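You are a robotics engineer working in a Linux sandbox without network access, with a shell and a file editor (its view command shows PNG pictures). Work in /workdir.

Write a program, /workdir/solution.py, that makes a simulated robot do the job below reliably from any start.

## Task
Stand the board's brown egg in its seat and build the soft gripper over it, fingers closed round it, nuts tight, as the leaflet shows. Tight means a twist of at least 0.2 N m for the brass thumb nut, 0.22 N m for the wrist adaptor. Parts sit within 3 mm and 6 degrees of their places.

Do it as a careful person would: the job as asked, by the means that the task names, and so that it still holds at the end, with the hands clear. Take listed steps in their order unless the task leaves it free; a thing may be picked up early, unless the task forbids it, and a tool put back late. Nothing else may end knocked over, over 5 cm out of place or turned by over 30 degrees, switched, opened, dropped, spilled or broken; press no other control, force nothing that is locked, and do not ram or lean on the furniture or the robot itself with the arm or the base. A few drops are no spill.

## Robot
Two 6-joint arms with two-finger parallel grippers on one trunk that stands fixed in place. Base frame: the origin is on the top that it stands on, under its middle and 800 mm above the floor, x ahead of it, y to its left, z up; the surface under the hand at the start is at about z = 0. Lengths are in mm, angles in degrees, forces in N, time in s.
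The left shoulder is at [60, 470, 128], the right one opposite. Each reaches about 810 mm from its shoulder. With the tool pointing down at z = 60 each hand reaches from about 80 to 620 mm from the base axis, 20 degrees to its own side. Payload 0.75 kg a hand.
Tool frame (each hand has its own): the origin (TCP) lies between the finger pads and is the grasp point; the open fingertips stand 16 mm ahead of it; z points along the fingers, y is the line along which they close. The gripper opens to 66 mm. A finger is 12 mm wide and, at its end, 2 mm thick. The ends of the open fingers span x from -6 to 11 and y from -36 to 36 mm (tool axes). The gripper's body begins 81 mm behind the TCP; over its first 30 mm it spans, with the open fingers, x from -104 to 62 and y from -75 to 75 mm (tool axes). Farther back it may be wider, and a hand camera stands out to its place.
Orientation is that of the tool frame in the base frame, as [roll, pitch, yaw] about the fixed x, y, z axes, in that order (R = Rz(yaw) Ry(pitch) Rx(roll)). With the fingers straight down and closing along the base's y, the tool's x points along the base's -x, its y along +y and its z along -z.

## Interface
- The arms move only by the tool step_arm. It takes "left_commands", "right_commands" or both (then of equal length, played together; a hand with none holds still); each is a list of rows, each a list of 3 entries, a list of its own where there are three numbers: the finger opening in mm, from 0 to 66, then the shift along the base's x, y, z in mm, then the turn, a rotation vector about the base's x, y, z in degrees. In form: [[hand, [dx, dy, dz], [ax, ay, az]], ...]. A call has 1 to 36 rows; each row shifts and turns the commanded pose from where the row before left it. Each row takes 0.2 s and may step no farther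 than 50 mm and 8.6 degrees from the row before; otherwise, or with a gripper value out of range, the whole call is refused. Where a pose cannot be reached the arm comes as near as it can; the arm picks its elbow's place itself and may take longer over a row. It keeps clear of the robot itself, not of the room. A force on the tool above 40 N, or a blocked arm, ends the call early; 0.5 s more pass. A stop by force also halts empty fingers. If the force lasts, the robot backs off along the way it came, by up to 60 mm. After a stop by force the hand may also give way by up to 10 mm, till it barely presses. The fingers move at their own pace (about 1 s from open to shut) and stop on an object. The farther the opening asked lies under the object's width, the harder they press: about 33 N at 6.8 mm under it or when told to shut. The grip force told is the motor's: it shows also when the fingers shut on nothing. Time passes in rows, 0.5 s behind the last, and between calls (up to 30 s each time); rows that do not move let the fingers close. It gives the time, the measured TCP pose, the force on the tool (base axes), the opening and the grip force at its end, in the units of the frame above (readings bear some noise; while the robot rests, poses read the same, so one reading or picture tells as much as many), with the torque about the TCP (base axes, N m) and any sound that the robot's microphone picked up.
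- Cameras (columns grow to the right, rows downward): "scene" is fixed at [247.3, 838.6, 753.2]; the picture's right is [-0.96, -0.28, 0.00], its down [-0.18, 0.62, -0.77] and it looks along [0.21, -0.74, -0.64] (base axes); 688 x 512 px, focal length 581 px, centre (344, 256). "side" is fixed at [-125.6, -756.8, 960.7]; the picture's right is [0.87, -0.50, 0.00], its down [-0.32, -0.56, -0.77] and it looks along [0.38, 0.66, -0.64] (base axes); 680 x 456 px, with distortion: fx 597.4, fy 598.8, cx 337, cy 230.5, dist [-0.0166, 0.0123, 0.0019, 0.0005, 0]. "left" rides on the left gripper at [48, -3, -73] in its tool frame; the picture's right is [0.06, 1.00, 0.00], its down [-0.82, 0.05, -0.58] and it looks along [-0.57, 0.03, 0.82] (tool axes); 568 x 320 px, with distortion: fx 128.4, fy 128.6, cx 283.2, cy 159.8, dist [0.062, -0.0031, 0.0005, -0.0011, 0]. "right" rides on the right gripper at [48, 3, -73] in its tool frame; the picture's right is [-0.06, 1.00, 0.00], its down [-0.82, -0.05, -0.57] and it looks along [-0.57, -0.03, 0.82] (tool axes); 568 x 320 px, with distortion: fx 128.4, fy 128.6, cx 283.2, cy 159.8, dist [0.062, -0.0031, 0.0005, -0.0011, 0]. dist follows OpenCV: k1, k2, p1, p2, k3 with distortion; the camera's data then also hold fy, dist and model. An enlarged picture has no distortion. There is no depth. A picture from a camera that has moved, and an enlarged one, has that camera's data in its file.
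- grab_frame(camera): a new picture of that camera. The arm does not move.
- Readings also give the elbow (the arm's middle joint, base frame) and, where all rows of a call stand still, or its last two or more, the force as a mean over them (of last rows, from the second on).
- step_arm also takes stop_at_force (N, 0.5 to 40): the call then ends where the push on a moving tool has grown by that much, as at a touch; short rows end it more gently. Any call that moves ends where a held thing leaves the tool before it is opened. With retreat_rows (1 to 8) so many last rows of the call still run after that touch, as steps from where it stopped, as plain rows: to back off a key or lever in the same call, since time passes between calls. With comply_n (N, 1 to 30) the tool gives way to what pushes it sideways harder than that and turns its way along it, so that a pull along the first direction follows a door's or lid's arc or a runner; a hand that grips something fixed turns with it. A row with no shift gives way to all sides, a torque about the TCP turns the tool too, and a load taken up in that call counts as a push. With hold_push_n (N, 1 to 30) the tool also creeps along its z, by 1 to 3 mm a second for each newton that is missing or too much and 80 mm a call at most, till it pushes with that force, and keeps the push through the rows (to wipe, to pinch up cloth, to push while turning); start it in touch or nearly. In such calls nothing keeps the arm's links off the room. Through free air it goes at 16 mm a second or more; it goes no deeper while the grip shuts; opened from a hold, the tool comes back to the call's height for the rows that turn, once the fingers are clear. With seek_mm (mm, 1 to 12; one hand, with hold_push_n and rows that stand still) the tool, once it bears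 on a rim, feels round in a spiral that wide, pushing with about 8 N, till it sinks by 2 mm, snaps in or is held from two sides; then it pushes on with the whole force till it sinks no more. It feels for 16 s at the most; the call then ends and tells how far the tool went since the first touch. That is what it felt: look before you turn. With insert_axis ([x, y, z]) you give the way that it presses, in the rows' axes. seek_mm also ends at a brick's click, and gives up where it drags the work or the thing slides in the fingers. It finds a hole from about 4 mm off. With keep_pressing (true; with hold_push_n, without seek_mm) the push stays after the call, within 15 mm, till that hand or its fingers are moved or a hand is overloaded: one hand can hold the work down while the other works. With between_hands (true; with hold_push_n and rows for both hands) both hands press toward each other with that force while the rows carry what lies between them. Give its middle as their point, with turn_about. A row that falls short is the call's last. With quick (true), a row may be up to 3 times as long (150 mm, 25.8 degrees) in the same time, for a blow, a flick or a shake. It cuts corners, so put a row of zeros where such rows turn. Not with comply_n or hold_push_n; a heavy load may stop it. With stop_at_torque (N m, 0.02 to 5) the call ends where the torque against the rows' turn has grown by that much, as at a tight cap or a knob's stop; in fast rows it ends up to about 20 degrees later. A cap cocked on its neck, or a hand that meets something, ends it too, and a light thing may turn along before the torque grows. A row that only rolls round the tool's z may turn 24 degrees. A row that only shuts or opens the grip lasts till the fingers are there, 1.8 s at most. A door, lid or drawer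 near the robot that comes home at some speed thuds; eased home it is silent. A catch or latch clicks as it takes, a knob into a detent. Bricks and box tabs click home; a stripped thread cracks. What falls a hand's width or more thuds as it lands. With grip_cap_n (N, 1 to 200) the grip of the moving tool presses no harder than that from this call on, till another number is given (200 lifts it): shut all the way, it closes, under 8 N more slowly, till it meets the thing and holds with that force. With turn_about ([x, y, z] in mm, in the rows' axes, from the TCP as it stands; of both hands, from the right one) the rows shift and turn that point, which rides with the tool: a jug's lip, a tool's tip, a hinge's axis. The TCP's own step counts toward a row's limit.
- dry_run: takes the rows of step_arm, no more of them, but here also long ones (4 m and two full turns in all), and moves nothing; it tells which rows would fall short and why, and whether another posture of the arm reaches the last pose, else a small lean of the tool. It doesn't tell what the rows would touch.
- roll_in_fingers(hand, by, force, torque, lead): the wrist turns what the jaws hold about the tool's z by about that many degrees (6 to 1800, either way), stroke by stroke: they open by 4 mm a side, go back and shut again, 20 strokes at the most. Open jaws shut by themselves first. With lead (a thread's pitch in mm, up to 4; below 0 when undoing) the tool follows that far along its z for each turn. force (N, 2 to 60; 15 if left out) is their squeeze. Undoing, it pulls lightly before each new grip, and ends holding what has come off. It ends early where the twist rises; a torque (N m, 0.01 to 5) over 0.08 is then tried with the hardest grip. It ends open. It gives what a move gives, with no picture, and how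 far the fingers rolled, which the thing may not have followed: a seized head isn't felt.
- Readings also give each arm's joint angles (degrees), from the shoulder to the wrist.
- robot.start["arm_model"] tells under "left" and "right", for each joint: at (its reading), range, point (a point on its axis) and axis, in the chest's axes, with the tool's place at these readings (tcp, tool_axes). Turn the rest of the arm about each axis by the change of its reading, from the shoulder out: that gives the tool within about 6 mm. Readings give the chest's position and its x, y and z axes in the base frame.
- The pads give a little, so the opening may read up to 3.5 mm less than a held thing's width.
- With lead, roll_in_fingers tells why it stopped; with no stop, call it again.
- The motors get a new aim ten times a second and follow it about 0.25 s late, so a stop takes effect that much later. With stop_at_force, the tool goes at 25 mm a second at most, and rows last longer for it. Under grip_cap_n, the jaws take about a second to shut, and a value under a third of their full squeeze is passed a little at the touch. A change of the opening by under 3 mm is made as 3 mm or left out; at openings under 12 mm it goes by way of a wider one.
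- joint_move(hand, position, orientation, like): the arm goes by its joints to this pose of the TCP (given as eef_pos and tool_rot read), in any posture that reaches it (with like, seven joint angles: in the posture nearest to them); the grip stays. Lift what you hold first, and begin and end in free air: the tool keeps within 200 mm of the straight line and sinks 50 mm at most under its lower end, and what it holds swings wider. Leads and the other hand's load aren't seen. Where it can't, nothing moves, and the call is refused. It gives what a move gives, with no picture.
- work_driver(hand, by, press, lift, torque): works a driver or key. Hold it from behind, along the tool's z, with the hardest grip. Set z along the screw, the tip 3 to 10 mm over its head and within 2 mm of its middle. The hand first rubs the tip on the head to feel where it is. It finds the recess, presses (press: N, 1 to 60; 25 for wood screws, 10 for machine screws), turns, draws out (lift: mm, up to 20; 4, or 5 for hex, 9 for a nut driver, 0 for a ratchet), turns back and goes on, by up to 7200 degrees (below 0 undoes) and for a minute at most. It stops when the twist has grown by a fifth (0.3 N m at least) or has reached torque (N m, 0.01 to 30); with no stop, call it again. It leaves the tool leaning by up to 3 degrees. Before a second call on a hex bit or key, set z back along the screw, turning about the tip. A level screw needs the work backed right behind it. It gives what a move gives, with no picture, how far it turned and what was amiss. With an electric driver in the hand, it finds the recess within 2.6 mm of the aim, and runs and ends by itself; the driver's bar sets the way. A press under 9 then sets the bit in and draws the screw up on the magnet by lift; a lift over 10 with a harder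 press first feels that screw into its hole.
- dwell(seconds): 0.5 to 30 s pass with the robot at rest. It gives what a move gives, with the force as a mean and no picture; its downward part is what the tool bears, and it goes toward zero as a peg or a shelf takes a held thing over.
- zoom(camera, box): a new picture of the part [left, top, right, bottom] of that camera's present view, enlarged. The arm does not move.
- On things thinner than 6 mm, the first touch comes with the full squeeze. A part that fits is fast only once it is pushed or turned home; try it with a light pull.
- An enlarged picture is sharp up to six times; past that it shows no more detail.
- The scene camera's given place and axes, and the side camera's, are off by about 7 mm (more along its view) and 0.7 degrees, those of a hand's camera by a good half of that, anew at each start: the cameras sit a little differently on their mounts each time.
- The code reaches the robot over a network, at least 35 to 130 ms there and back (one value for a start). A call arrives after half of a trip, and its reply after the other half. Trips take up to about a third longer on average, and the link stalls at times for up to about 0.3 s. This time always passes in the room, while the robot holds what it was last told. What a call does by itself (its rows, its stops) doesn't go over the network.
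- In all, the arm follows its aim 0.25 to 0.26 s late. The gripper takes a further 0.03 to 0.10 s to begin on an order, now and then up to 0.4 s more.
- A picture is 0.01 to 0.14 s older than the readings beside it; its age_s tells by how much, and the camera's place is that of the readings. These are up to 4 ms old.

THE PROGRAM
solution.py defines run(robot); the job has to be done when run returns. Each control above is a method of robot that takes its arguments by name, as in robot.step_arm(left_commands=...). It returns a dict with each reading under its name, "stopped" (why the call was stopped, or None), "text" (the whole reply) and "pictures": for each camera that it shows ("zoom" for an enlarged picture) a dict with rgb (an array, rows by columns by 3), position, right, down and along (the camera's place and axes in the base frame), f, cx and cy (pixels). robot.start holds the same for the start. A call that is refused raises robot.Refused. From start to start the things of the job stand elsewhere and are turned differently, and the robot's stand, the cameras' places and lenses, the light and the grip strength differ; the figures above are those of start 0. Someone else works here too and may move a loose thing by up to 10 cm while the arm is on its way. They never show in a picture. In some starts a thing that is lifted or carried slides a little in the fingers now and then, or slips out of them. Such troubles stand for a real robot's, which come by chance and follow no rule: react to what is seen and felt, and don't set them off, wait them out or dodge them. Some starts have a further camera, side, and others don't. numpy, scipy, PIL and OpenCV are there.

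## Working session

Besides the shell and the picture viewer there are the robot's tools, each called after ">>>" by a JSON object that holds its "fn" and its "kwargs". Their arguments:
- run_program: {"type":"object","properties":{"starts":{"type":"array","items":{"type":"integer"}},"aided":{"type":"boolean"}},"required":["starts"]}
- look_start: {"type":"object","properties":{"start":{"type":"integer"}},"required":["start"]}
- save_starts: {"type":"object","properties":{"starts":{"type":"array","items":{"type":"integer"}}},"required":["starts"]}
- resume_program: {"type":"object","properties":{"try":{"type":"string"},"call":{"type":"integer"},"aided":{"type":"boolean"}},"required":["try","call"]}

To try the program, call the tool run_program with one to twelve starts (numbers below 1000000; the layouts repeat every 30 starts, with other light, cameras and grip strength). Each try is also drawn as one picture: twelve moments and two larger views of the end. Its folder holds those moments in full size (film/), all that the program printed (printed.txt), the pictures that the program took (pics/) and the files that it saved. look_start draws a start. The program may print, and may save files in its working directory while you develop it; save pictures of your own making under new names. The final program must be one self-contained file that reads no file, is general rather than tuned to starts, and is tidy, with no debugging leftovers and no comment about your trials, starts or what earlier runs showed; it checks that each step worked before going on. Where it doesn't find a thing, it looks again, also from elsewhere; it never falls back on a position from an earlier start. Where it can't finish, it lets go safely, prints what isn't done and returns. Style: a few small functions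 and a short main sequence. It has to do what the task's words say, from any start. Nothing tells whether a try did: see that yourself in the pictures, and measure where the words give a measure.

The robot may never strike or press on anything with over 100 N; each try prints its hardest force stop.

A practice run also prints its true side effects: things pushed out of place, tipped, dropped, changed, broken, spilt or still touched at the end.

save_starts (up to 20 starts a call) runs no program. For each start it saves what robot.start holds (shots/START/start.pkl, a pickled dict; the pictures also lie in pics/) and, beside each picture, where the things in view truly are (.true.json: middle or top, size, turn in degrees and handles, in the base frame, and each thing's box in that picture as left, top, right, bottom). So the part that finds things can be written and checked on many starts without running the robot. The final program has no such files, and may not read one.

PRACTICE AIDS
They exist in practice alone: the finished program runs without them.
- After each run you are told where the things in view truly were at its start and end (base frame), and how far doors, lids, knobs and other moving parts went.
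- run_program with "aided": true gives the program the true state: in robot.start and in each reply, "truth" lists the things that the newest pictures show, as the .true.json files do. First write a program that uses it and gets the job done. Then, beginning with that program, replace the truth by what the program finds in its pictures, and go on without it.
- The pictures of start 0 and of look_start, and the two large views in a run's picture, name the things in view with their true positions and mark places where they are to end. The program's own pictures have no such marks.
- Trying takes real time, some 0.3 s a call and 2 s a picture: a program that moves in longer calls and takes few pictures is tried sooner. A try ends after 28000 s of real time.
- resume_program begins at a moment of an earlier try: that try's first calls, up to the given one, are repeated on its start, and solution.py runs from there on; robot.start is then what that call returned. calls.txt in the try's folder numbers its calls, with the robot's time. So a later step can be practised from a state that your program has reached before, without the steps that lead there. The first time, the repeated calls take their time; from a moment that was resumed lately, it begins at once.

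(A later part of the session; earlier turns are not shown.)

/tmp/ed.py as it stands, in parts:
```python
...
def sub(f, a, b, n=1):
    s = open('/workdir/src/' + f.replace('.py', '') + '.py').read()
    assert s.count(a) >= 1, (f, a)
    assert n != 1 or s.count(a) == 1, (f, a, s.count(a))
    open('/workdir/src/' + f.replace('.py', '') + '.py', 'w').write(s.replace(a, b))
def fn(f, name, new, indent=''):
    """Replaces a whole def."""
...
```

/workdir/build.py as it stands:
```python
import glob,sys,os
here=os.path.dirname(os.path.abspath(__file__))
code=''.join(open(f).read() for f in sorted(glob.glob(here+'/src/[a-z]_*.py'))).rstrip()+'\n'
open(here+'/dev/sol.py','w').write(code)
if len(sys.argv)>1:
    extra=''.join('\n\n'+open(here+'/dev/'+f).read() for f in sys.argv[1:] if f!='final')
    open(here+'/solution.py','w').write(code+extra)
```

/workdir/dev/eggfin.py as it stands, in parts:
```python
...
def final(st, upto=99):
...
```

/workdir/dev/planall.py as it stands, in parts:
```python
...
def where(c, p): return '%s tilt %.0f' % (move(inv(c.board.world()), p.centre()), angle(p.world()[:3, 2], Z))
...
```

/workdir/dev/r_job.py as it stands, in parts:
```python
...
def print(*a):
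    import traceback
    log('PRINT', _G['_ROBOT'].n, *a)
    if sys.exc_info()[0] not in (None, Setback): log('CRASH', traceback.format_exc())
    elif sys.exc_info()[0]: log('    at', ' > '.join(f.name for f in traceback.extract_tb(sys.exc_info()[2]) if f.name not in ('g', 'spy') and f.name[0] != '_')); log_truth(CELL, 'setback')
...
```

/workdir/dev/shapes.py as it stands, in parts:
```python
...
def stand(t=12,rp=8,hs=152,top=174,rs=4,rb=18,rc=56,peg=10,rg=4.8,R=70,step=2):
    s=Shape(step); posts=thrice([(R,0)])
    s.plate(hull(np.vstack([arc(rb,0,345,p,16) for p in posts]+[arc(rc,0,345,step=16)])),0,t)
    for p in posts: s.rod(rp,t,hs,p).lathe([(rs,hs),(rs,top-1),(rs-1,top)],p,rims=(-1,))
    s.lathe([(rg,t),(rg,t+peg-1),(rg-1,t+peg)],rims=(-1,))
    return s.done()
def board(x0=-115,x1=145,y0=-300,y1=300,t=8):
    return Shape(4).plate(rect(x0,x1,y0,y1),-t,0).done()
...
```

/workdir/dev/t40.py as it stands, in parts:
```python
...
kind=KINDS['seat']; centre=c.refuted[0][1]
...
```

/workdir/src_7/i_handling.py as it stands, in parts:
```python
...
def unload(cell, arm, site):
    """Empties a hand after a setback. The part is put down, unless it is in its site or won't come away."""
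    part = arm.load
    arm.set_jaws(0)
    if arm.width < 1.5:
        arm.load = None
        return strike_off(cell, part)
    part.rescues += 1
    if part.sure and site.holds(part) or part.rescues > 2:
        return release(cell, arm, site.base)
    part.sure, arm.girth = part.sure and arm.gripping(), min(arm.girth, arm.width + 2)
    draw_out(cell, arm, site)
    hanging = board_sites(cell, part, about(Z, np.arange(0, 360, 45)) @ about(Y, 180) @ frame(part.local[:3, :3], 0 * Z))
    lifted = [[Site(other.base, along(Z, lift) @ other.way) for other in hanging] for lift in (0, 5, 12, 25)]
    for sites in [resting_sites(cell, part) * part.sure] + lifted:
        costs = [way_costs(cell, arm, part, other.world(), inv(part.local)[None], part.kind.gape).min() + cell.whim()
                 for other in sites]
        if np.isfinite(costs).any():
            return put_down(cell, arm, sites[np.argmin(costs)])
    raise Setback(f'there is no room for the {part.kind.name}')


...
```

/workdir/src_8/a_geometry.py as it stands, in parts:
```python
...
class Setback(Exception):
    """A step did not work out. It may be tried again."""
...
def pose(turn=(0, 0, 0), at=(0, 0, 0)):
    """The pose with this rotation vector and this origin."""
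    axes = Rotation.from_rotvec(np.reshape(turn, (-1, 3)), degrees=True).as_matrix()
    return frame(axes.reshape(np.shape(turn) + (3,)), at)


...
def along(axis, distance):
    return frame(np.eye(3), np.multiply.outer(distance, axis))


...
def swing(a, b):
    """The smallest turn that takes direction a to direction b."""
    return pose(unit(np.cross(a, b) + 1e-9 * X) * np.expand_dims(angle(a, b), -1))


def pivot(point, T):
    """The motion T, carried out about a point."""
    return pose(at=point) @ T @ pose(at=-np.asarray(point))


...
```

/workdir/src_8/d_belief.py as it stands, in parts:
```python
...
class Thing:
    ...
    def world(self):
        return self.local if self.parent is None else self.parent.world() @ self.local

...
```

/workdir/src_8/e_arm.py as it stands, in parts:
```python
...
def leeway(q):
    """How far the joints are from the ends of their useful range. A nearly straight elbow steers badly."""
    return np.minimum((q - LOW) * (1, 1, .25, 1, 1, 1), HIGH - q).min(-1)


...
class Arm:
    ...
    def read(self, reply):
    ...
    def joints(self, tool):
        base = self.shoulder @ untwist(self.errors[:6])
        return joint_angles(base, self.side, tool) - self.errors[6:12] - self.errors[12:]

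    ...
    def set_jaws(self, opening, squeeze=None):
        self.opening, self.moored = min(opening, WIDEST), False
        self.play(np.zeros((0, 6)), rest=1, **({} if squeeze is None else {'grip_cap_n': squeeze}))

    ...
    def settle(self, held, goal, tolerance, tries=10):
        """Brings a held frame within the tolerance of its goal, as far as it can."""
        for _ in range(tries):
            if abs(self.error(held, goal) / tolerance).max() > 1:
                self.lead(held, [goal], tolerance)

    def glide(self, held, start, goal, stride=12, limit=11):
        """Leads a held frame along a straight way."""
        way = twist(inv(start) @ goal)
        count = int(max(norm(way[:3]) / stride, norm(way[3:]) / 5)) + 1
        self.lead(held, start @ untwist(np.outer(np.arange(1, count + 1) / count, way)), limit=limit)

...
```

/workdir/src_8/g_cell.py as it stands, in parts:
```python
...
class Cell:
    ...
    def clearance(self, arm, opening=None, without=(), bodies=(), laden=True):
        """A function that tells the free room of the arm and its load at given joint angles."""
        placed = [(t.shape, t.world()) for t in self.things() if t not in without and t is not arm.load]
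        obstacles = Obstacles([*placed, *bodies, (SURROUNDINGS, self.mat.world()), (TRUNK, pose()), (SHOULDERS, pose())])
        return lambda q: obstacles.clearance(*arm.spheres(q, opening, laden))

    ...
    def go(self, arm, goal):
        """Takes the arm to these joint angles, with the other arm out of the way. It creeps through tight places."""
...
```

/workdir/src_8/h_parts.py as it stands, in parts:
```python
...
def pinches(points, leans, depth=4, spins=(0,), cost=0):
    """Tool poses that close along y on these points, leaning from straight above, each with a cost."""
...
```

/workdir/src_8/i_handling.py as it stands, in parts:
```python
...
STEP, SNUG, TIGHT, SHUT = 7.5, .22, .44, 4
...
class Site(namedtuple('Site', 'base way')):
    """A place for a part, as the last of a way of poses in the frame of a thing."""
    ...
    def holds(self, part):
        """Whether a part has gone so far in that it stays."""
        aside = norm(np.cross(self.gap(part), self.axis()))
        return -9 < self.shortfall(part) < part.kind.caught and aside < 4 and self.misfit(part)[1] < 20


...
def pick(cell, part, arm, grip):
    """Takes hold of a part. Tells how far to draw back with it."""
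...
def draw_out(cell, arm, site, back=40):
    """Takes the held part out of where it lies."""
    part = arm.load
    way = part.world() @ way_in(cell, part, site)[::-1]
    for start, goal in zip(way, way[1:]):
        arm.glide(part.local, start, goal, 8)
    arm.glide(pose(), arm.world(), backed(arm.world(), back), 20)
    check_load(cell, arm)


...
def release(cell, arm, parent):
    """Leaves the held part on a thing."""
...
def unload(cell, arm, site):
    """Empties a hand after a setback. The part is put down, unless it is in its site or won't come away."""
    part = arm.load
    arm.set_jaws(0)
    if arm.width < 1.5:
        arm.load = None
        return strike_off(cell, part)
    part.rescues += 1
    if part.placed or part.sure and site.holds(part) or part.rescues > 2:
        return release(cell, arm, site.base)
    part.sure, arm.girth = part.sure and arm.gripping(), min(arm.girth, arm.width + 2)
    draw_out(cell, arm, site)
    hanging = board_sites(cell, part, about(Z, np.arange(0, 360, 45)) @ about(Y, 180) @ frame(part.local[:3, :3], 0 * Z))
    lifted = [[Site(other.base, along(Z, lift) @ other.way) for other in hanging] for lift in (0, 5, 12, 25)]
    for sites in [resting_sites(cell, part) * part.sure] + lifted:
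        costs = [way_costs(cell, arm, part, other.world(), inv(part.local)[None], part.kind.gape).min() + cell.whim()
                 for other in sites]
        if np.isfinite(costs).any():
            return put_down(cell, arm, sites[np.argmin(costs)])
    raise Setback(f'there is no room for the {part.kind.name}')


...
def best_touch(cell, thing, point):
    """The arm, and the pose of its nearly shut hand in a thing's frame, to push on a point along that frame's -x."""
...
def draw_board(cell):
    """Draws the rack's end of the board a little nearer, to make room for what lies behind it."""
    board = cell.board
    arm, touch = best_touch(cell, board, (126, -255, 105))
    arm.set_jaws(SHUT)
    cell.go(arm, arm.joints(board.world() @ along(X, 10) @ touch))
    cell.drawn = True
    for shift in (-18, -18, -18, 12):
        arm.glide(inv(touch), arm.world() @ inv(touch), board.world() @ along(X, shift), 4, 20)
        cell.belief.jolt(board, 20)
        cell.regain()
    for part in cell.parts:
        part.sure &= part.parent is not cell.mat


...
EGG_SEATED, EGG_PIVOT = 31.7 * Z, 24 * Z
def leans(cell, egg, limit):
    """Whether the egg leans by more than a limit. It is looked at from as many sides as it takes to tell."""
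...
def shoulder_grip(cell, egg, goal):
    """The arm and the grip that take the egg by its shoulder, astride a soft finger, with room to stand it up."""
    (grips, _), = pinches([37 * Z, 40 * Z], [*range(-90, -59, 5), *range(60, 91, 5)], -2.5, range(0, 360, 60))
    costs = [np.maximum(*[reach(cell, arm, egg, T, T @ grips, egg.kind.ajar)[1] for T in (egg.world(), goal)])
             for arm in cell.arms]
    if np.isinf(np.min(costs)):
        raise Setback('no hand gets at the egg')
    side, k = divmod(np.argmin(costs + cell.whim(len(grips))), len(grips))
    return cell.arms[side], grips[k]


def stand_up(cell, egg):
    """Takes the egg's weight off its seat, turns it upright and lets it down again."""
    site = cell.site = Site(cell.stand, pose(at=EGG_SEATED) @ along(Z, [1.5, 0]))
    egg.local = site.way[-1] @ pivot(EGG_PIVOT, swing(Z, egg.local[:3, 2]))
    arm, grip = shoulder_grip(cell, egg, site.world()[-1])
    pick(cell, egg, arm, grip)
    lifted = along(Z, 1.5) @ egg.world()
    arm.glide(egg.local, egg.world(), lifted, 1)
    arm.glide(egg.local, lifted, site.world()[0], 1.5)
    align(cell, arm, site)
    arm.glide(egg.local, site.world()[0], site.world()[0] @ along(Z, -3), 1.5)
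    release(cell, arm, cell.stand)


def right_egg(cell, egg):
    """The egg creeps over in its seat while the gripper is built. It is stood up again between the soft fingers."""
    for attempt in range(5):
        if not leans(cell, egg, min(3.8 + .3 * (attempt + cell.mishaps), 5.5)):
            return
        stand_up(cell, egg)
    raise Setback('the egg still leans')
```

```bash
cd /workdir; cat dev/eggpin2.py; cat dev/planall.py | head -40; sed -n '/^def egg_shape/,/^def /p;/^def finger_shape/,/^[A-Z]/p' src/b_shapes.py; sed -n 510,540p runs/055_start188/calls.txt | cut -c1-200
```

```text
from eggfin import *
import time
for st in map(int, sys.argv[1:]):
  for turn in (0, -20, 20):
    c = final(st); egg=[p for p in c.parts if p.kind.name=='egg' and p.placed][0]
    c.stand.local = about(Z, turn)
    up = pose(at=EGG_SEATED); res=[]; t=time.time()
    for az in range(0,360,60):
        egg.local=up@pivot(EGG_PIVOT, pose(14*np.array([np.cos(np.radians(az)),np.sin(np.radians(az)),0])))
        try:
            arm,g=shoulder_grip(c,egg,c.stand.world()@up)
            b,cost=reach(c,arm,egg,egg.world(),(egg.world()@g)[None],48)[:,0]
            c.go(arm, arm.joints(backed(egg.world()@g,b))) if 0 else 0
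            res.append('%s az%d l%d b%d c%.0f o%d'%(arm.name[0],np.degrees(np.arctan2(-g[1,2],-g[0,2])),angle(g[:3,2],-Z),b,cost,opening_for(c,arm,egg,egg.world()@g)))
        except Setback: res.append('NONE')
    print(st,turn,' | '.join(res),'%.1fs'%(time.time()-t),flush=True)
"""python3 planall.py starts : planning only, with true places."""
import sys, pickle, time
from sol import *
from truth import truth
np.set_printoptions(suppress=True, linewidth=190, precision=0)
class Fake:
    def __init__(s, start): s.start = start
NAMES = {'egg seat': 'seat', 'test egg': 'egg', 'gripper palm': 'palm', 'seal ring': 'ring', 'air manifold': 'manifold', 'brass thumb nut': 'nut', 'wrist adaptor': 'adaptor', 'inlet coupling': 'coupling'}
def true_pose(kind, t):
    pts = kind.shape.points
    return pose(at=np.array(t['centre'], float)) @ about(Z, t['yaw']) @ about(Y, t.get('tilt', 0)) @ pose(at=-(pts.min(0) + pts.max(0)) / 2)
def setup(st):
    o, things = truth(st)
    c = Cell(Fake(pickle.load(open('/workdir/shots/%d/start.pkl' % st, 'rb'))))
    c.board.local = pose(at=o + 23 * Z)
    for t in (c.board, c.stand, c.mat, c.station): c.belief.reset(t, spread(1, 1, 1, .1, .1, .1))
    for slot in RACK_SLOTS: Part(c, KINDS['finger'], c.board.world() @ pose(at=(*slot, 122)))
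    for t in things:
        if t['name'] in NAMES: kind = KINDS[NAMES[t['name']]]; Part(c, kind, true_pose(kind, t))
    return c
def where(c, p): return '%s tilt %.0f' % (move(inv(c.board.world()), p.centre()), angle(p.world()[:3, 2], Z))
def hard(c, parts, site, name, out):
    opts = []
    for pains, (enough, more) in enumerate(zip((16, 19, 35, np.inf), zip(*[plans(c, p, site) for p in parts]))):
        opts += [(*m, pains) for m in more]; b = min(opts, key=lambda o: o[0])
        if b[0] < enough: break
    cost, arm, grip, stop, p, pains = b; t = '%s %.0f p%d%s' % (name, cost, pains, '' if stop is site else 'D')
    if np.isfinite(cost):
        T = p.world() @ grip; op = opening_for(c, arm, p, T); back = reach(c, arm, p, p.world(), T[None], op, 1)[0, 0]
        arm.width = op; c.other(arm).q = PARKED; q = arm.joints(backed(T, back)); sp = c.airspace(arm)
        path = escape(arm, q, sp, (9, -99), c.chance); rooms = sp(path)[:, 0]; arm.q = PARKED
        cen, rad = arm.spheres(arm.joints(T)[None], op); keep = np.r_[hand_spheres(round(op))[:, 2] < -20, [True] * 6]
        hi = Obstacles([(t.shape, t.world()) for t in c.things() if t is not p]).clearance(cen[:, keep], rad[keep])[0]
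        if hi < 12 or cost > 26: t += ' %s %s skew%.0f lean%.0f q3 %.0f op%d back%d hi%.1f esc%d min%.1f route %s' % (where(c, p), arm.name[0], np.degrees(grip[2, 1]), angle(T[:3, 2], -Z), q[2], op, back, hi, len(path) - 1, rooms.min(), find_route(arm, path[-1], sp, c.chance) is not None)
    else: t += where(c, p)
    out.append(t); return cost, p
if __name__ == '__main__':
  import sol
  for st in map(int, sys.argv[1:]):
    c = setup(st); out = []
def egg_shape():
    a = np.linspace(.01, np.pi - .01, 120)
    up = -np.cos(a)
    profile = np.c_[21.5 * np.sin(a) * (1 - .09 * up - .02 * up * up), 28.5 * (1 + up)]
    return Ovoid(9).lathe(profile, 'shell', rims=()).done()


def palm_shape():
def finger_shape():
    """The head, barb and flange of a bellows finger. The bellows hang below and curl toward -x."""
    shape = Shape().plate(rect(-10.7, 10.7, -13.5, 13.5), 0, 16, 'white').pin(4, 16, 35, 'brass', taper=(1.5, 3))
    shape.plate(rect(-10.3, 10.3, -9.7, 9.7), -17, -9.5, 'white').block(rect(-10, 10, -6, 6), -9.5, 0)
    spine = [(0, -17), (0, -40), (-2, -63), (-6, -86), (-12, -107)]
    for ends in zip(spine, spine[1:]):
        shape.solid([(x + dx, y, z) for x, z in ends for dx in (-9, 10) for y in (-10, 10)], 'white')
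    return shape.done(8)


@lru_cache(64)
def jaws_shape(opening):
    """The two fingers of a hand in the tool frame, with the parts of the hand that its camera sees."""
    shape = Shape()
    for side in (1, -1):
        def place(*points):
            return (np.array(points, float) + (0, opening / 2, 0)) * (1, side, 1)
        near, far, heel, back, root = place((9.03, -.1, 15.25), (-.81, -.1, 15.25), (9.03, 1.6, 15.25),
                                            (21.01, 27.74, -44), (-26.32, 7.11, -55))
        shape.line(near, far, (0, -side, 1)).line(near, heel, (1, 0, 1))
        shape.line(heel, back, (1, side, .5)).line(far, root, (-1, -side, 0))
        shape.solid([near, far, heel, far + heel - near, back, root, *place((22, 5.5, -44), (-26, 23, -55))],
                    'black')
        shape.solid(place(*[(x, y, z) for x, z in arc(10.8, 0, 345, (17.83, -51.81), 15) for y in (6, 45)]))
        shape.solid(place(*[(x, y, z) for x in (-26, 20) for y in (7, 45) for z in (-50, -80)]))
    return shape.block(rect(-60, 25, -90, 90), -90, -70).done()


BOARD, STAND = add_board(Shape(3)).done(), add_stand(Shape(2)).done()
510 528.2 s step_arm
511 529.0 s step_arm
512 529.1 s grab_frame
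513 529.3 s zoom
514 530.1 s step_arm
515 530.8 s step_arm
516 532.4 s step_arm
517 533.3 s step_arm
518 534.1 s step_arm
519 534.8 s step_arm
520 535.6 s step_arm
521 536.4 s step_arm
522 536.4 s zoom
523 536.6 s zoom
524 536.7 s zoom
525 537.5 s step_arm
526 538.8 s step_arm
527 539.6 s step_arm
528 539.6 s zoom
529 540.0 s zoom
530 540.1 s zoom
531 541.4 s step_arm
532 542.2 s step_arm
533 543.0 s step_arm
534 543.9 s step_arm
535 544.7 s step_arm
536 545.5 s step_arm
537 546.8 s step_arm
538 547.4 s step_arm
539 547.5 s grab_frame
540 547.6 s grab_frame
```

```bash
cd /workdir; python3 build.py; cat dev/eggfin.py | head -30; cat > dev/eggpin3.py <<'E'
from eggfin import *
for st in map(int, sys.argv[1:]):
    c = final(st); egg=[p for p in c.parts if p.kind.name=='egg' and p.placed][0]
    up = pose(at=EGG_SEATED)
    for h in (31, 34, 37, 40):
      for depth in (1.5, 0, -1.5, -2.5):
        res=[]
        for op in (48, 45):
          r=[]
          for az in range(0,360,60):
            egg.local=up@pivot(EGG_PIVOT, pose(13*np.array([np.cos(np.radians(az)),np.sin(np.radians(az)),0])))
            (grips, _), = pinches([h * Z], [*range(-90, -59, 5), *range(60, 91, 5)], depth, range(0, 360, 60))
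            best=-9
            for arm in c.arms:
                cl=c.clearance(arm, op, [egg], laden=False); v=[]
                for T in (egg.world(), c.stand.world()@up):
                    q=arm.joints(T@grips); v.append(np.where(leeway(q)>3, cl(q), -9))
                best=max(best, np.minimum(*v).max())
            r.append(best)
          res.append('op%d '%op+' '.join('%4.1f'%x for x in r))
        print(st,'h',h,'d',depth,' | '.join(res),flush=True)
E
cd dev; export OMP_NUM_THREADS=1; python3 eggpin3.py 8 15
```

```text
from planall import *
import sol
def final(st, upto=99):
    c = setup(st); n=[0]
    def fit(cell, name, base, way, *a, **k):
        parts = [p for p in c.parts if p.kind.name == name and not p.placed]
        n[0]+=1
        if n[0]>upto: return base
        if name=='egg': parts=[e for e in parts if norm((inv(c.board.world())@e.world())[:2,3]-SPARE_EGG)>35]
        if not parts: return base
        p = parts[0]; p.parent, p.local, p.placed = base, way[-1], True
        return p
    sol.fit = fit; sol.right_egg = sol.persist = lambda *a: True; sol.build(c); return c
if __name__=='__main__':
  for st in map(int, sys.argv[2:]):
    c = final(st, int(sys.argv[1])); egg=[p for p in c.parts if p.kind.name=='egg' and p.placed][0]
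    out=[]
    for arm in c.arms:
        best=[]
        for h in (28,34,40):
          for depth in (0,3):
            P=[(y,l) for y in range(0,360,5) for l in list(range(-90,-29,5))+list(range(30,91,5))]
            G=np.array([about(Z,y)@pose((0,180-l,0),h*Z)@pose(at=depth*Z-PINCH) for y,l in P])
            q=arm.joints(egg.world()@G); ok=leeway(q)>1
            room=np.full(len(G),-99.); room[ok]=c.clearance(arm,48,[egg])(q[ok])
            k=room.argmax(); best.append((round(room[k],1),h,depth,P[k], int((room>1).sum())))
        out.append(max(best))
    print(st, c.board.local[:2,3], out, flush=True)
8 h 31 d 1.5 op48  0.5  0.5  0.5  0.5  0.5  0.5 | op45  0.1  0.1  0.1  0.1  0.1  0.1
8 h 31 d 0 op48  1.8  1.8  1.3  1.8  1.8  1.3 | op45  1.4  1.4  0.9  1.4  1.4  0.9
8 h 31 d -1.5 op48  2.7  2.7  2.1  2.7  2.7  2.1 | op45  2.6  2.6  2.2  2.6  2.6  2.2
8 h 31 d -2.5 op48  3.5  3.6  2.7  3.6  3.6  2.4 | op45  3.2  3.2  3.0  3.2  3.2  2.5
8 h 34 d 1.5 op48  0.7  0.7  0.7  0.7  0.7  0.7 | op45  0.4  0.4  0.8  0.8  0.8  0.8
8 h 34 d 0 op48  1.8  1.8  1.8  1.8  1.8  1.8 | op45  1.7  1.7  1.8  1.8  1.8  1.8
8 h 34 d -1.5 op48  3.1  3.1  2.9  3.1  3.1  2.5 | op45  2.7  2.7  2.5  2.7  2.7  2.5
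8 h 34 d -2.5 op48  3.3  3.9  3.4  3.9  3.9  3.2 | op45  3.4  3.6  3.0  3.6  3.6  2.8
8 h 37 d 1.5 op48  0.9  0.9  0.8  0.9  0.9  0.8 | op45  0.7  0.7  1.1  1.1  1.1  1.1
8 h 37 d 0 op48  2.2  2.2  2.0  2.2  2.2  2.0 | op45  2.0  2.0  2.1  2.1  2.1  2.1
8 h 37 d -1.5 op48  3.1  3.1  3.0  3.1  3.1  2.5 | op45  3.1  3.1  3.3  3.3  3.3  3.1
8 h 37 d -2.5 op48  3.1  3.9  3.9  3.9  3.9  3.3 | op45  3.6  3.6  3.9  3.9  3.8  3.6
8 h 40 d 1.5 op48  1.4  1.2  1.4  1.4  1.4  1.4 | op45  1.1  1.1  1.9  1.9  1.9  1.9
8 h 40 d 0 op48  1.9  1.9  2.2  2.2  2.2  2.2 | op45  2.4  2.4  2.7  2.7  2.7  2.7
8 h 40 d -1.5 op48  3.1  3.1  3.3  3.3  3.3  2.5 | op45  3.4  3.4  3.5  3.5  3.5  3.4
8 h 40 d -2.5 op48  2.9  3.6  4.1  4.1  3.7  3.3 | op45  3.9  4.2  4.1  4.1  4.2  4.0
15 h 31 d 1.5 op48  0.5  0.5  0.5  0.5  0.5  0.5 | op45  0.1  0.1  0.1  0.1  0.1  0.1
15 h 31 d 0 op48  1.8  1.8  1.3  1.8  1.8  1.3 | op45  1.4  1.4  0.9  1.4  1.4  0.9
15 h 31 d -1.5 op48  2.7  2.7  2.1  2.7  2.7  2.1 | op45  2.6  2.6  2.2  2.6  2.6  2.2
15 h 31 d -2.5 op48  3.6  3.6  2.7  3.6  3.6  2.7 | op45  3.2  3.2  3.0  3.2  3.2  3.0
15 h 34 d 1.5 op48  0.7  0.7  0.7  0.7  0.7  0.7 | op45  0.4  0.4  0.8  0.8  0.8  0.8
15 h 34 d 0 op48  1.8  1.8  1.8  1.8  1.8  1.8 | op45  1.7  1.7  1.8  1.8  1.8  1.8
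15 h 34 d -1.5 op48  3.1  3.1  2.9  3.1  3.1  2.9 | op45  2.7  2.7  2.5  2.7  2.7  2.5
15 h 34 d -2.5 op48  3.9  3.9  3.4  3.9  3.9  3.4 | op45  3.6  3.6  3.0  3.6  3.6  3.0
15 h 37 d 1.5 op48  0.9  0.9  0.8  0.9  0.9  0.8 | op45  0.7  0.7  1.1  1.1  1.1  1.1
15 h 37 d 0 op48  2.2  2.2  2.0  2.2  2.2  2.0 | op45  2.0  2.0  2.1  2.1  2.1  2.1
15 h 37 d -1.5 op48  3.1  3.1  3.0  3.1  3.1  3.0 | op45  3.1  3.1  3.3  3.3  3.3  3.3
15 h 37 d -2.5 op48  3.9  3.9  3.9  3.9  3.9  3.9 | op45  3.6  3.6  3.9  3.9  3.9  3.9
15 h 40 d 1.5 op48  1.4  1.2  1.4  1.4  1.4  1.4 | op45  1.1  1.1  1.9  1.9  1.9  1.9
15 h 40 d 0 op48  1.9  1.9  2.2  2.2  2.2  2.2 | op45  2.4  2.4  2.7  2.7  2.7  2.7
15 h 40 d -1.5 op48  3.1  3.1  3.3  3.3  3.3  3.3 | op45  3.4  3.4  3.5  3.5  3.5  3.5
15 h 40 d -2.5 op48  3.6  3.6  4.1  4.1  4.1  4.1 | op45  4.2  4.2  4.1  4.2  4.2  4.1
```

```bash
cd /workdir; grep -H 'PRINT' runs/05[0-4]_*/log.txt | sed 's/runs\///; s/\/log.txt:PRINT [0-9]*//' | awk '{r=$1; $1=""; k=substr(r,1,3) $0; c[k]++; s[k]=s[k] " " substr(r,10)} END{for(k in c) print k, c[k], s[k]}' | sort | cut -c1-220
```

```text
050 Not parked yet: the right arm has no free way. 9  138 138 138 138 143 143 143 143 143
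050 Not parked yet: the right arm met something. 1  138
050 Once more: the adaptor is not where it was seen. 1  140
050 Once more: the coupling does not sit right. 1  140
050 Once more: the egg is not where it was. 2  133 140
050 Once more: the egg still leans. 5  140 141 141 141 144
050 Once more: the finger does not go into its slot. 2  137 139
050 Once more: the finger does not sit right. 3  136 138 140
050 Once more: the finger has slipped. 1  147
050 Once more: the finger is not where it was seen. 2  138 147
050 Once more: the hand does not get round the nut. 2  138 144
050 Once more: the left arm has no free way. 2  140 140
050 Once more: the left arm met something. 1  136
050 Once more: the left hand met something. 2  133 140
050 Once more: the manifold does not sit right. 4  133 133 133 133
050 Once more: the nut does not go home. 1  146
050 Once more: the nut is not where it was seen. 1  146
050 Once more: the nut is not where it was. 1  146
050 Once more: the right arm has no free way. 4  138 138 143 143
050 Once more: the right arm met something. 3  137 143 143
050 Once more: the right hand met something. 2  147 147
050 Once more: the ring does not sit right. 1  136
050 Once more: the ring has slipped. 1  133
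050 Once more: the ring is not where it was seen. 3  136 136 140
050 Once more: the ring is not where it was. 1  140
050 Once more: the stand has moved. 1  146
054 Once more: no hand gets at the ring. 2  154 154
054 Once more: the egg does not sit right. 5  151 165 170 173 174
054 Once more: the finger does not sit right. 9  151 151 151 165 165 165 165 170 176
054 Once more: the finger is not where it was seen. 1  176
054 Once more: the fingers missed the finger. 1  151
054 Once more: the fingers missed the ring. 1  163
054 Once more: the left hand met something. 3  154 163 176
054 Once more: the right hand met something. 3  154 166 174
054 Once more: the ring has slipped. 1  166
054 Once more: the ring is not where it was seen. 5  154 163 166 174 174
054 Once more: the ring is not where it was. 3  154 163 174
```

```bash
cd /workdir; cat dev/r_job.py; cat dev/sum.sh; cat /tmp/ed.py; cat build.py; for r in 050 051 052 053 054; do echo $r; for d in runs/${r}_*; do echo -n "$(basename $d | cut -c10-): $(grep -c CHECKPOINT $d/log.txt) $(grep CHECKPOINT $d/log.txt | tail -1 | cut -d' ' -f3-4); "; done; echo; done
```

```text
VERBOSE = 1; SKIP = (); LIMIT = 9999
START = int(''.join(ch for ch in os.getcwd().split('/')[-1].replace('mock', 'start').split('start')[-1].split('_')[0] if ch.isdigit()) or 0)
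exec(open('/workdir/dev/config.py').read())
class TimeUp(BaseException): pass
_print = print
def print(*a):
    import traceback
    log('PRINT', _G['_ROBOT'].n, *a)
    if sys.exc_info()[0] not in (None, Setback): log('CRASH', traceback.format_exc())
    elif sys.exc_info()[0]: log('    at', ' > '.join(f.name for f in traceback.extract_tb(sys.exc_info()[2]) if f.name not in ('g', 'spy') and f.name[0] != '_')); log_truth(CELL, 'setback')
_fit2 = fit
def fit(cell, name, base, *a, **k):
    if base is None: return
    try: return _fit2(cell, name, base, *a, **k)
    except Setback as e:
        log('FAILED', e); raise
_play = Arm.play
def _limited(s, *a, **k):
    if s.robot.time > _G.setdefault('T0', s.robot.time) + LIMIT: raise TimeUp
    r = _play(s, *a, **k)
    if r and 'seek_mm' not in k and 'stop_at_torque' not in k: log('   STOP', s.robot.n, r[:200])
    return r
Arm.play = _limited
def run(robot):
    try:
        c, _ = start(robot); build(c)
    except TimeUp: log('TIME UP')
    except Setback as e: log('ENDED', e)
    except Exception:
        import traceback; log('CRASH', traceback.format_exc())
    checkpoint(CELL); _G['LIMIT'] = 99999
    withdraw(CELL)
    for camera in CELL.fixed: CELL.snap(camera); log_truth(CELL, 'end')
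for d in /workdir/runs/$1*; do echo "== $(basename $d)"; grep -E "^(FIT|PRINT|FAILED|ENDED|TIME|CRASH|   STOP)" $d/log.txt | sed 's/Once more: //; s/^FIT //; s/^PRINT/!/' | cut -c1-110 | tr '\n' ';'; echo; grep CHECKPOINT $d/log.txt | tail -1; done
import re
def sub(f, a, b, n=1):
    s = open('/workdir/src/' + f.replace('.py', '') + '.py').read()
    assert s.count(a) >= 1, (f, a)
    assert n != 1 or s.count(a) == 1, (f, a, s.count(a))
    open('/workdir/src/' + f.replace('.py', '') + '.py', 'w').write(s.replace(a, b))
def fn(f, name, new, indent=''):
    """Replaces a whole def."""
    s = open('/workdir/src/' + f.replace('.py', '') + '.py').read()
    m = re.search(r'^%sdef %s\(.*?(?=^\n%s(?:%s\S|\Z)|^\n\n\S|\n*\Z)' % (indent, name, '' if indent else '\n', indent), s, re.S | re.M)
    assert m, (f, name)
    tail = s[m.end():]
    new = new.strip('\n') + ('\n' if tail.strip() else '') if new.strip() else ''
    if not new: tail = tail[1 if indent else 2:]
    open('/workdir/src/' + f.replace('.py', '') + '.py', 'w').write(s[:m.start()] + new + tail)
import glob,sys,os
here=os.path.dirname(os.path.abspath(__file__))
code=''.join(open(f).read() for f in sorted(glob.glob(here+'/src/[a-z]_*.py'))).rstrip()+'\n'
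open(here+'/dev/sol.py','w').write(code)
if len(sys.argv)>1:
    extra=''.join('\n\n'+open(here+'/dev/'+f).read() for f in sys.argv[1:] if f!='final')
    open(here+'/solution.py','w').write(code+extra)
050
133: 14 t 2028; 136: 18 t 2643; 137: 8 t 1528; 138: 9 t 1600; 139: 10 t 1761; 140: 17 t 3301; 141: 18 t 2806; 142: 18 t 2578; 143: 6 t 681; 144: 18 t 2771; 146: 5 t 716; 147: 9 t 1485; 
051
0:  ; 
052
0:  ; 
053
0:  ; 
054
150: 13 t 1096; 151: 7 t 782; 154: 11 t 1143; 162: 13 t 1000; 163: 13 t 1256; 165: 6 t 674; 166: 13 t 1169; 167: 13 t 1118; 170: 13 t 1199; 173: 13 t 1126; 174: 9 t 1010; 176: 13 t 1689; grep: runs/051_start0/log.txt: No such file or directory
grep: runs/051_start0/log.txt: No such file or directory
grep: runs/052_start0/log.txt: No such file or directory
grep: runs/052_start0/log.txt: No such file or directory
grep: runs/053_start0/log.txt: No such file or directory
grep: runs/053_start0/log.txt: No such file or directory
```

```bash
cd /workdir; cat > /tmp/e1.py <<'E'
exec(open('/tmp/ed.py').read())
sub('i_handling', """    part = arm.load
    arm.set_jaws(0)
    if arm.width < 1.5:""", """    part = arm.load
    if part.placed:
        return release(cell, arm, site.base)
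    arm.set_jaws(0)
    if arm.width < 1.5:""")
sub('i_handling', "    if part.placed or part.sure and site.holds(part) or part.rescues > 2:", "    if part.sure and site.holds(part) or part.rescues > 2:")
sub('i_handling', """    board = cell.board
    arm, touch = best_touch(cell, board, (126, -255, 105))
    arm.set_jaws(SHUT)
    cell.go(arm, arm.joints(board.world() @ along(X, 10) @ touch))
    cell.drawn = True
""", """    board, cell.drawn = cell.board, True
    arm, touch = best_touch(cell, board, (126, -255, 105))
    arm.set_jaws(SHUT)
    cell.go(arm, arm.joints(board.world() @ along(X, 10) @ touch))
""")
sub('i_handling', "pinches([37 * Z, 40 * Z], [*range(-90, -59, 5), *range(60, 91, 5)], -2.5, range(0, 360, 60))",
    "pinches([32 * Z, 35 * Z], [*range(-90, -59, 5), *range(60, 91, 5)], -.5, range(0, 360, 60))")
fn('i_handling', 'stand_up', '''
def stand_up(cell, egg):
    """Takes the egg's weight off its seat, turns it upright and lets it down again."""
    site = cell.site = Site(cell.stand, pose(at=EGG_SEATED) @ along(Z, [1.7, 0]))
    egg.local = site.way[-1] @ pivot(EGG_PIVOT, swing(Z, egg.local[:3, 2]))
    arm, grip = shoulder_grip(cell, egg, site.world()[-1])
    pick(cell, egg, arm, grip)
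    lifted, upright = along(Z, 1.7) @ egg.world(), site.world()[0]
    arm.glide(egg.local, egg.world(), lifted, 1)
    arm.glide(egg.local, lifted, upright, 1.5)
    arm.settle(egg.local, upright, np.array([.6, .6, 1.2, 1.2, 1.2, 3]), 3)
    arm.glide(egg.local, upright, upright @ along(Z, -2.4), 1.5)
    release(cell, arm, cell.stand)
''')
fn('i_handling', 'right_egg', '''
def right_egg(cell, egg):
    """The egg creeps over in its seat while the gripper is built. It is stood up again between the soft fingers."""
    for attempt in range(3):
        leaning = leans(cell, egg, min(3.8 + .3 * attempt + .5 * cell.mishaps, 5.5))
        if not egg.sure:
            raise Setback('the egg is not seen in its seat')
        if not leaning:
            return
        stand_up(cell, egg)
    raise Setback('the egg takes long to stand up')
''')
E
python3 /tmp/e1.py; python3 build.py; cd dev; export OMP_NUM_THREADS=1; timeout 200 python3 eggpin2.py 8 15 13 2; grep -h 'MEASURE' ../runs/05[04]_*/log.txt | grep 'sure False' | head
```

```text
8 0 l az59 l90 b130 c4 o54 | l az59 l90 b20 c11 o54 | l az59 l75 b100 c3 o54 | l az59 l80 b100 c3 o54 | l az59 l90 b20 c11 o54 | l az59 l90 b130 c4 o54 0.7s
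8 -20 l az59 l90 b130 c4 o54 | l az-180 l90 b130 c5 o54 | l az59 l80 b100 c3 o54 | l az59 l80 b100 c3 o54 | l az-180 l80 b100 c3 o54 | l az-180 l75 b100 c3 o54 0.8s
8 20 l az59 l90 b130 c4 o54 | l az59 l90 b20 c12 o54 | l az59 l75 b100 c3 o54 | l az59 l80 b100 c3 o54 | l az-180 l75 b20 c12 o54 | l az59 l90 b130 c5 o54 0.8s
15 0 l az59 l90 b130 c4 o54 | l az59 l90 b20 c11 o54 | l az59 l80 b100 c3 o54 | l az59 l80 b100 c3 o54 | l az-180 l70 b130 c4 o54 | l az59 l90 b130 c4 o54 0.8s
15 -20 l az59 l90 b130 c5 o54 | l az-180 l90 b130 c4 o54 | l az59 l80 b100 c3 o54 | l az59 l75 b100 c3 o54 | l az-180 l80 b100 c3 o54 | l az-180 l75 b100 c3 o54 0.8s
15 20 l az59 l90 b130 c4 o54 | r az-180 l90 b130 c4 o54 | l az59 l75 b100 c3 o54 | l az59 l80 b100 c3 o54 | r az-180 l75 b100 c3 o54 | r az-180 l80 b100 c3 o54 0.8s
13 0 l az59 l90 b130 c4 o54 | l az59 l90 b20 c11 o54 | l az59 l80 b100 c3 o54 | l az59 l80 b100 c3 o54 | l az-180 l65 b130 c5 o54 | l az-180 l75 b100 c4 o54 0.7s
13 -20 l az59 l85 b20 c13 o48 | l az59 l80 b20 c12 o48 | l az59 l65 b20 c12 o54 | l az59 l70 b20 c12 o54 | l az59 l80 b20 c12 o48 | l az59 l85 b20 c13 o48 0.6s
13 20 l az59 l90 b130 c4 o54 | l az-180 l90 b130 c5 o54 | l az59 l75 b100 c3 o54 | l az59 l80 b100 c3 o54 | l az-180 l80 b100 c4 o54 | l az-180 l75 b100 c4 o54 0.6s
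2 0 l az59 l90 b130 c4 o54 | l az59 l90 b20 c11 o54 | l az59 l80 b100 c3 o54 | l az59 l80 b100 c3 o54 | r az180 l65 b20 c11 o54 | r az-180 l70 b130 c4 o54 0.8s
2 -20 l az-180 l90 b20 c11 o54 | l az-180 l90 b20 c12 o54 | l az-180 l90 b130 c4 o54 | l az-180 l85 b20 c11 o54 | l az-180 l80 b100 c3 o54 | l az-180 l75 b100 c3 o54 0.7s
2 20 l az59 l90 b130 c4 o54 | r az-180 l90 b130 c5 o54 | l az59 l75 b100 c3 o54 | l az59 l80 b100 c3 o54 | r az-180 l75 b100 c3 o54 | r az-180 l80 b100 c3 o54 0.7s
```

```bash
cd /workdir; echo 'LIMIT = 3600' > dev/config.py; python3 build.py hooks.py r_job.py; cd dev; export OMP_NUM_THREADS=1; timeout 500 python3 mock.py 8 2>&1 | tail -5; grep -E 'CRASH|PRINT|ENDED|FAILED|^FIT|MEASURE' /tmp/mock8/log.txt | cut -c1-120 | tr '\n' ';'
```

```text
FIT seat 1;FIT egg 1;MEASURE False sure True est 0.0 dir 0 true None doubt [2.2 2.2 0.6 5.  5.  0. ] took 14;FIT palm 1;FIT nut 1;FIT nut 2;FIT nut 3;FIT finger 1;FIT finger 2;FIT finger 3;FIT ring 1;FIT ring 2;FIT ring 3;FIT manifold 1;FIT adaptor 1;FIT coupling 1;MEASURE False sure True est 0.0 dir 0 true None doubt [2.2 2.2 0.6 5.  5.  0. ] took 7;
```

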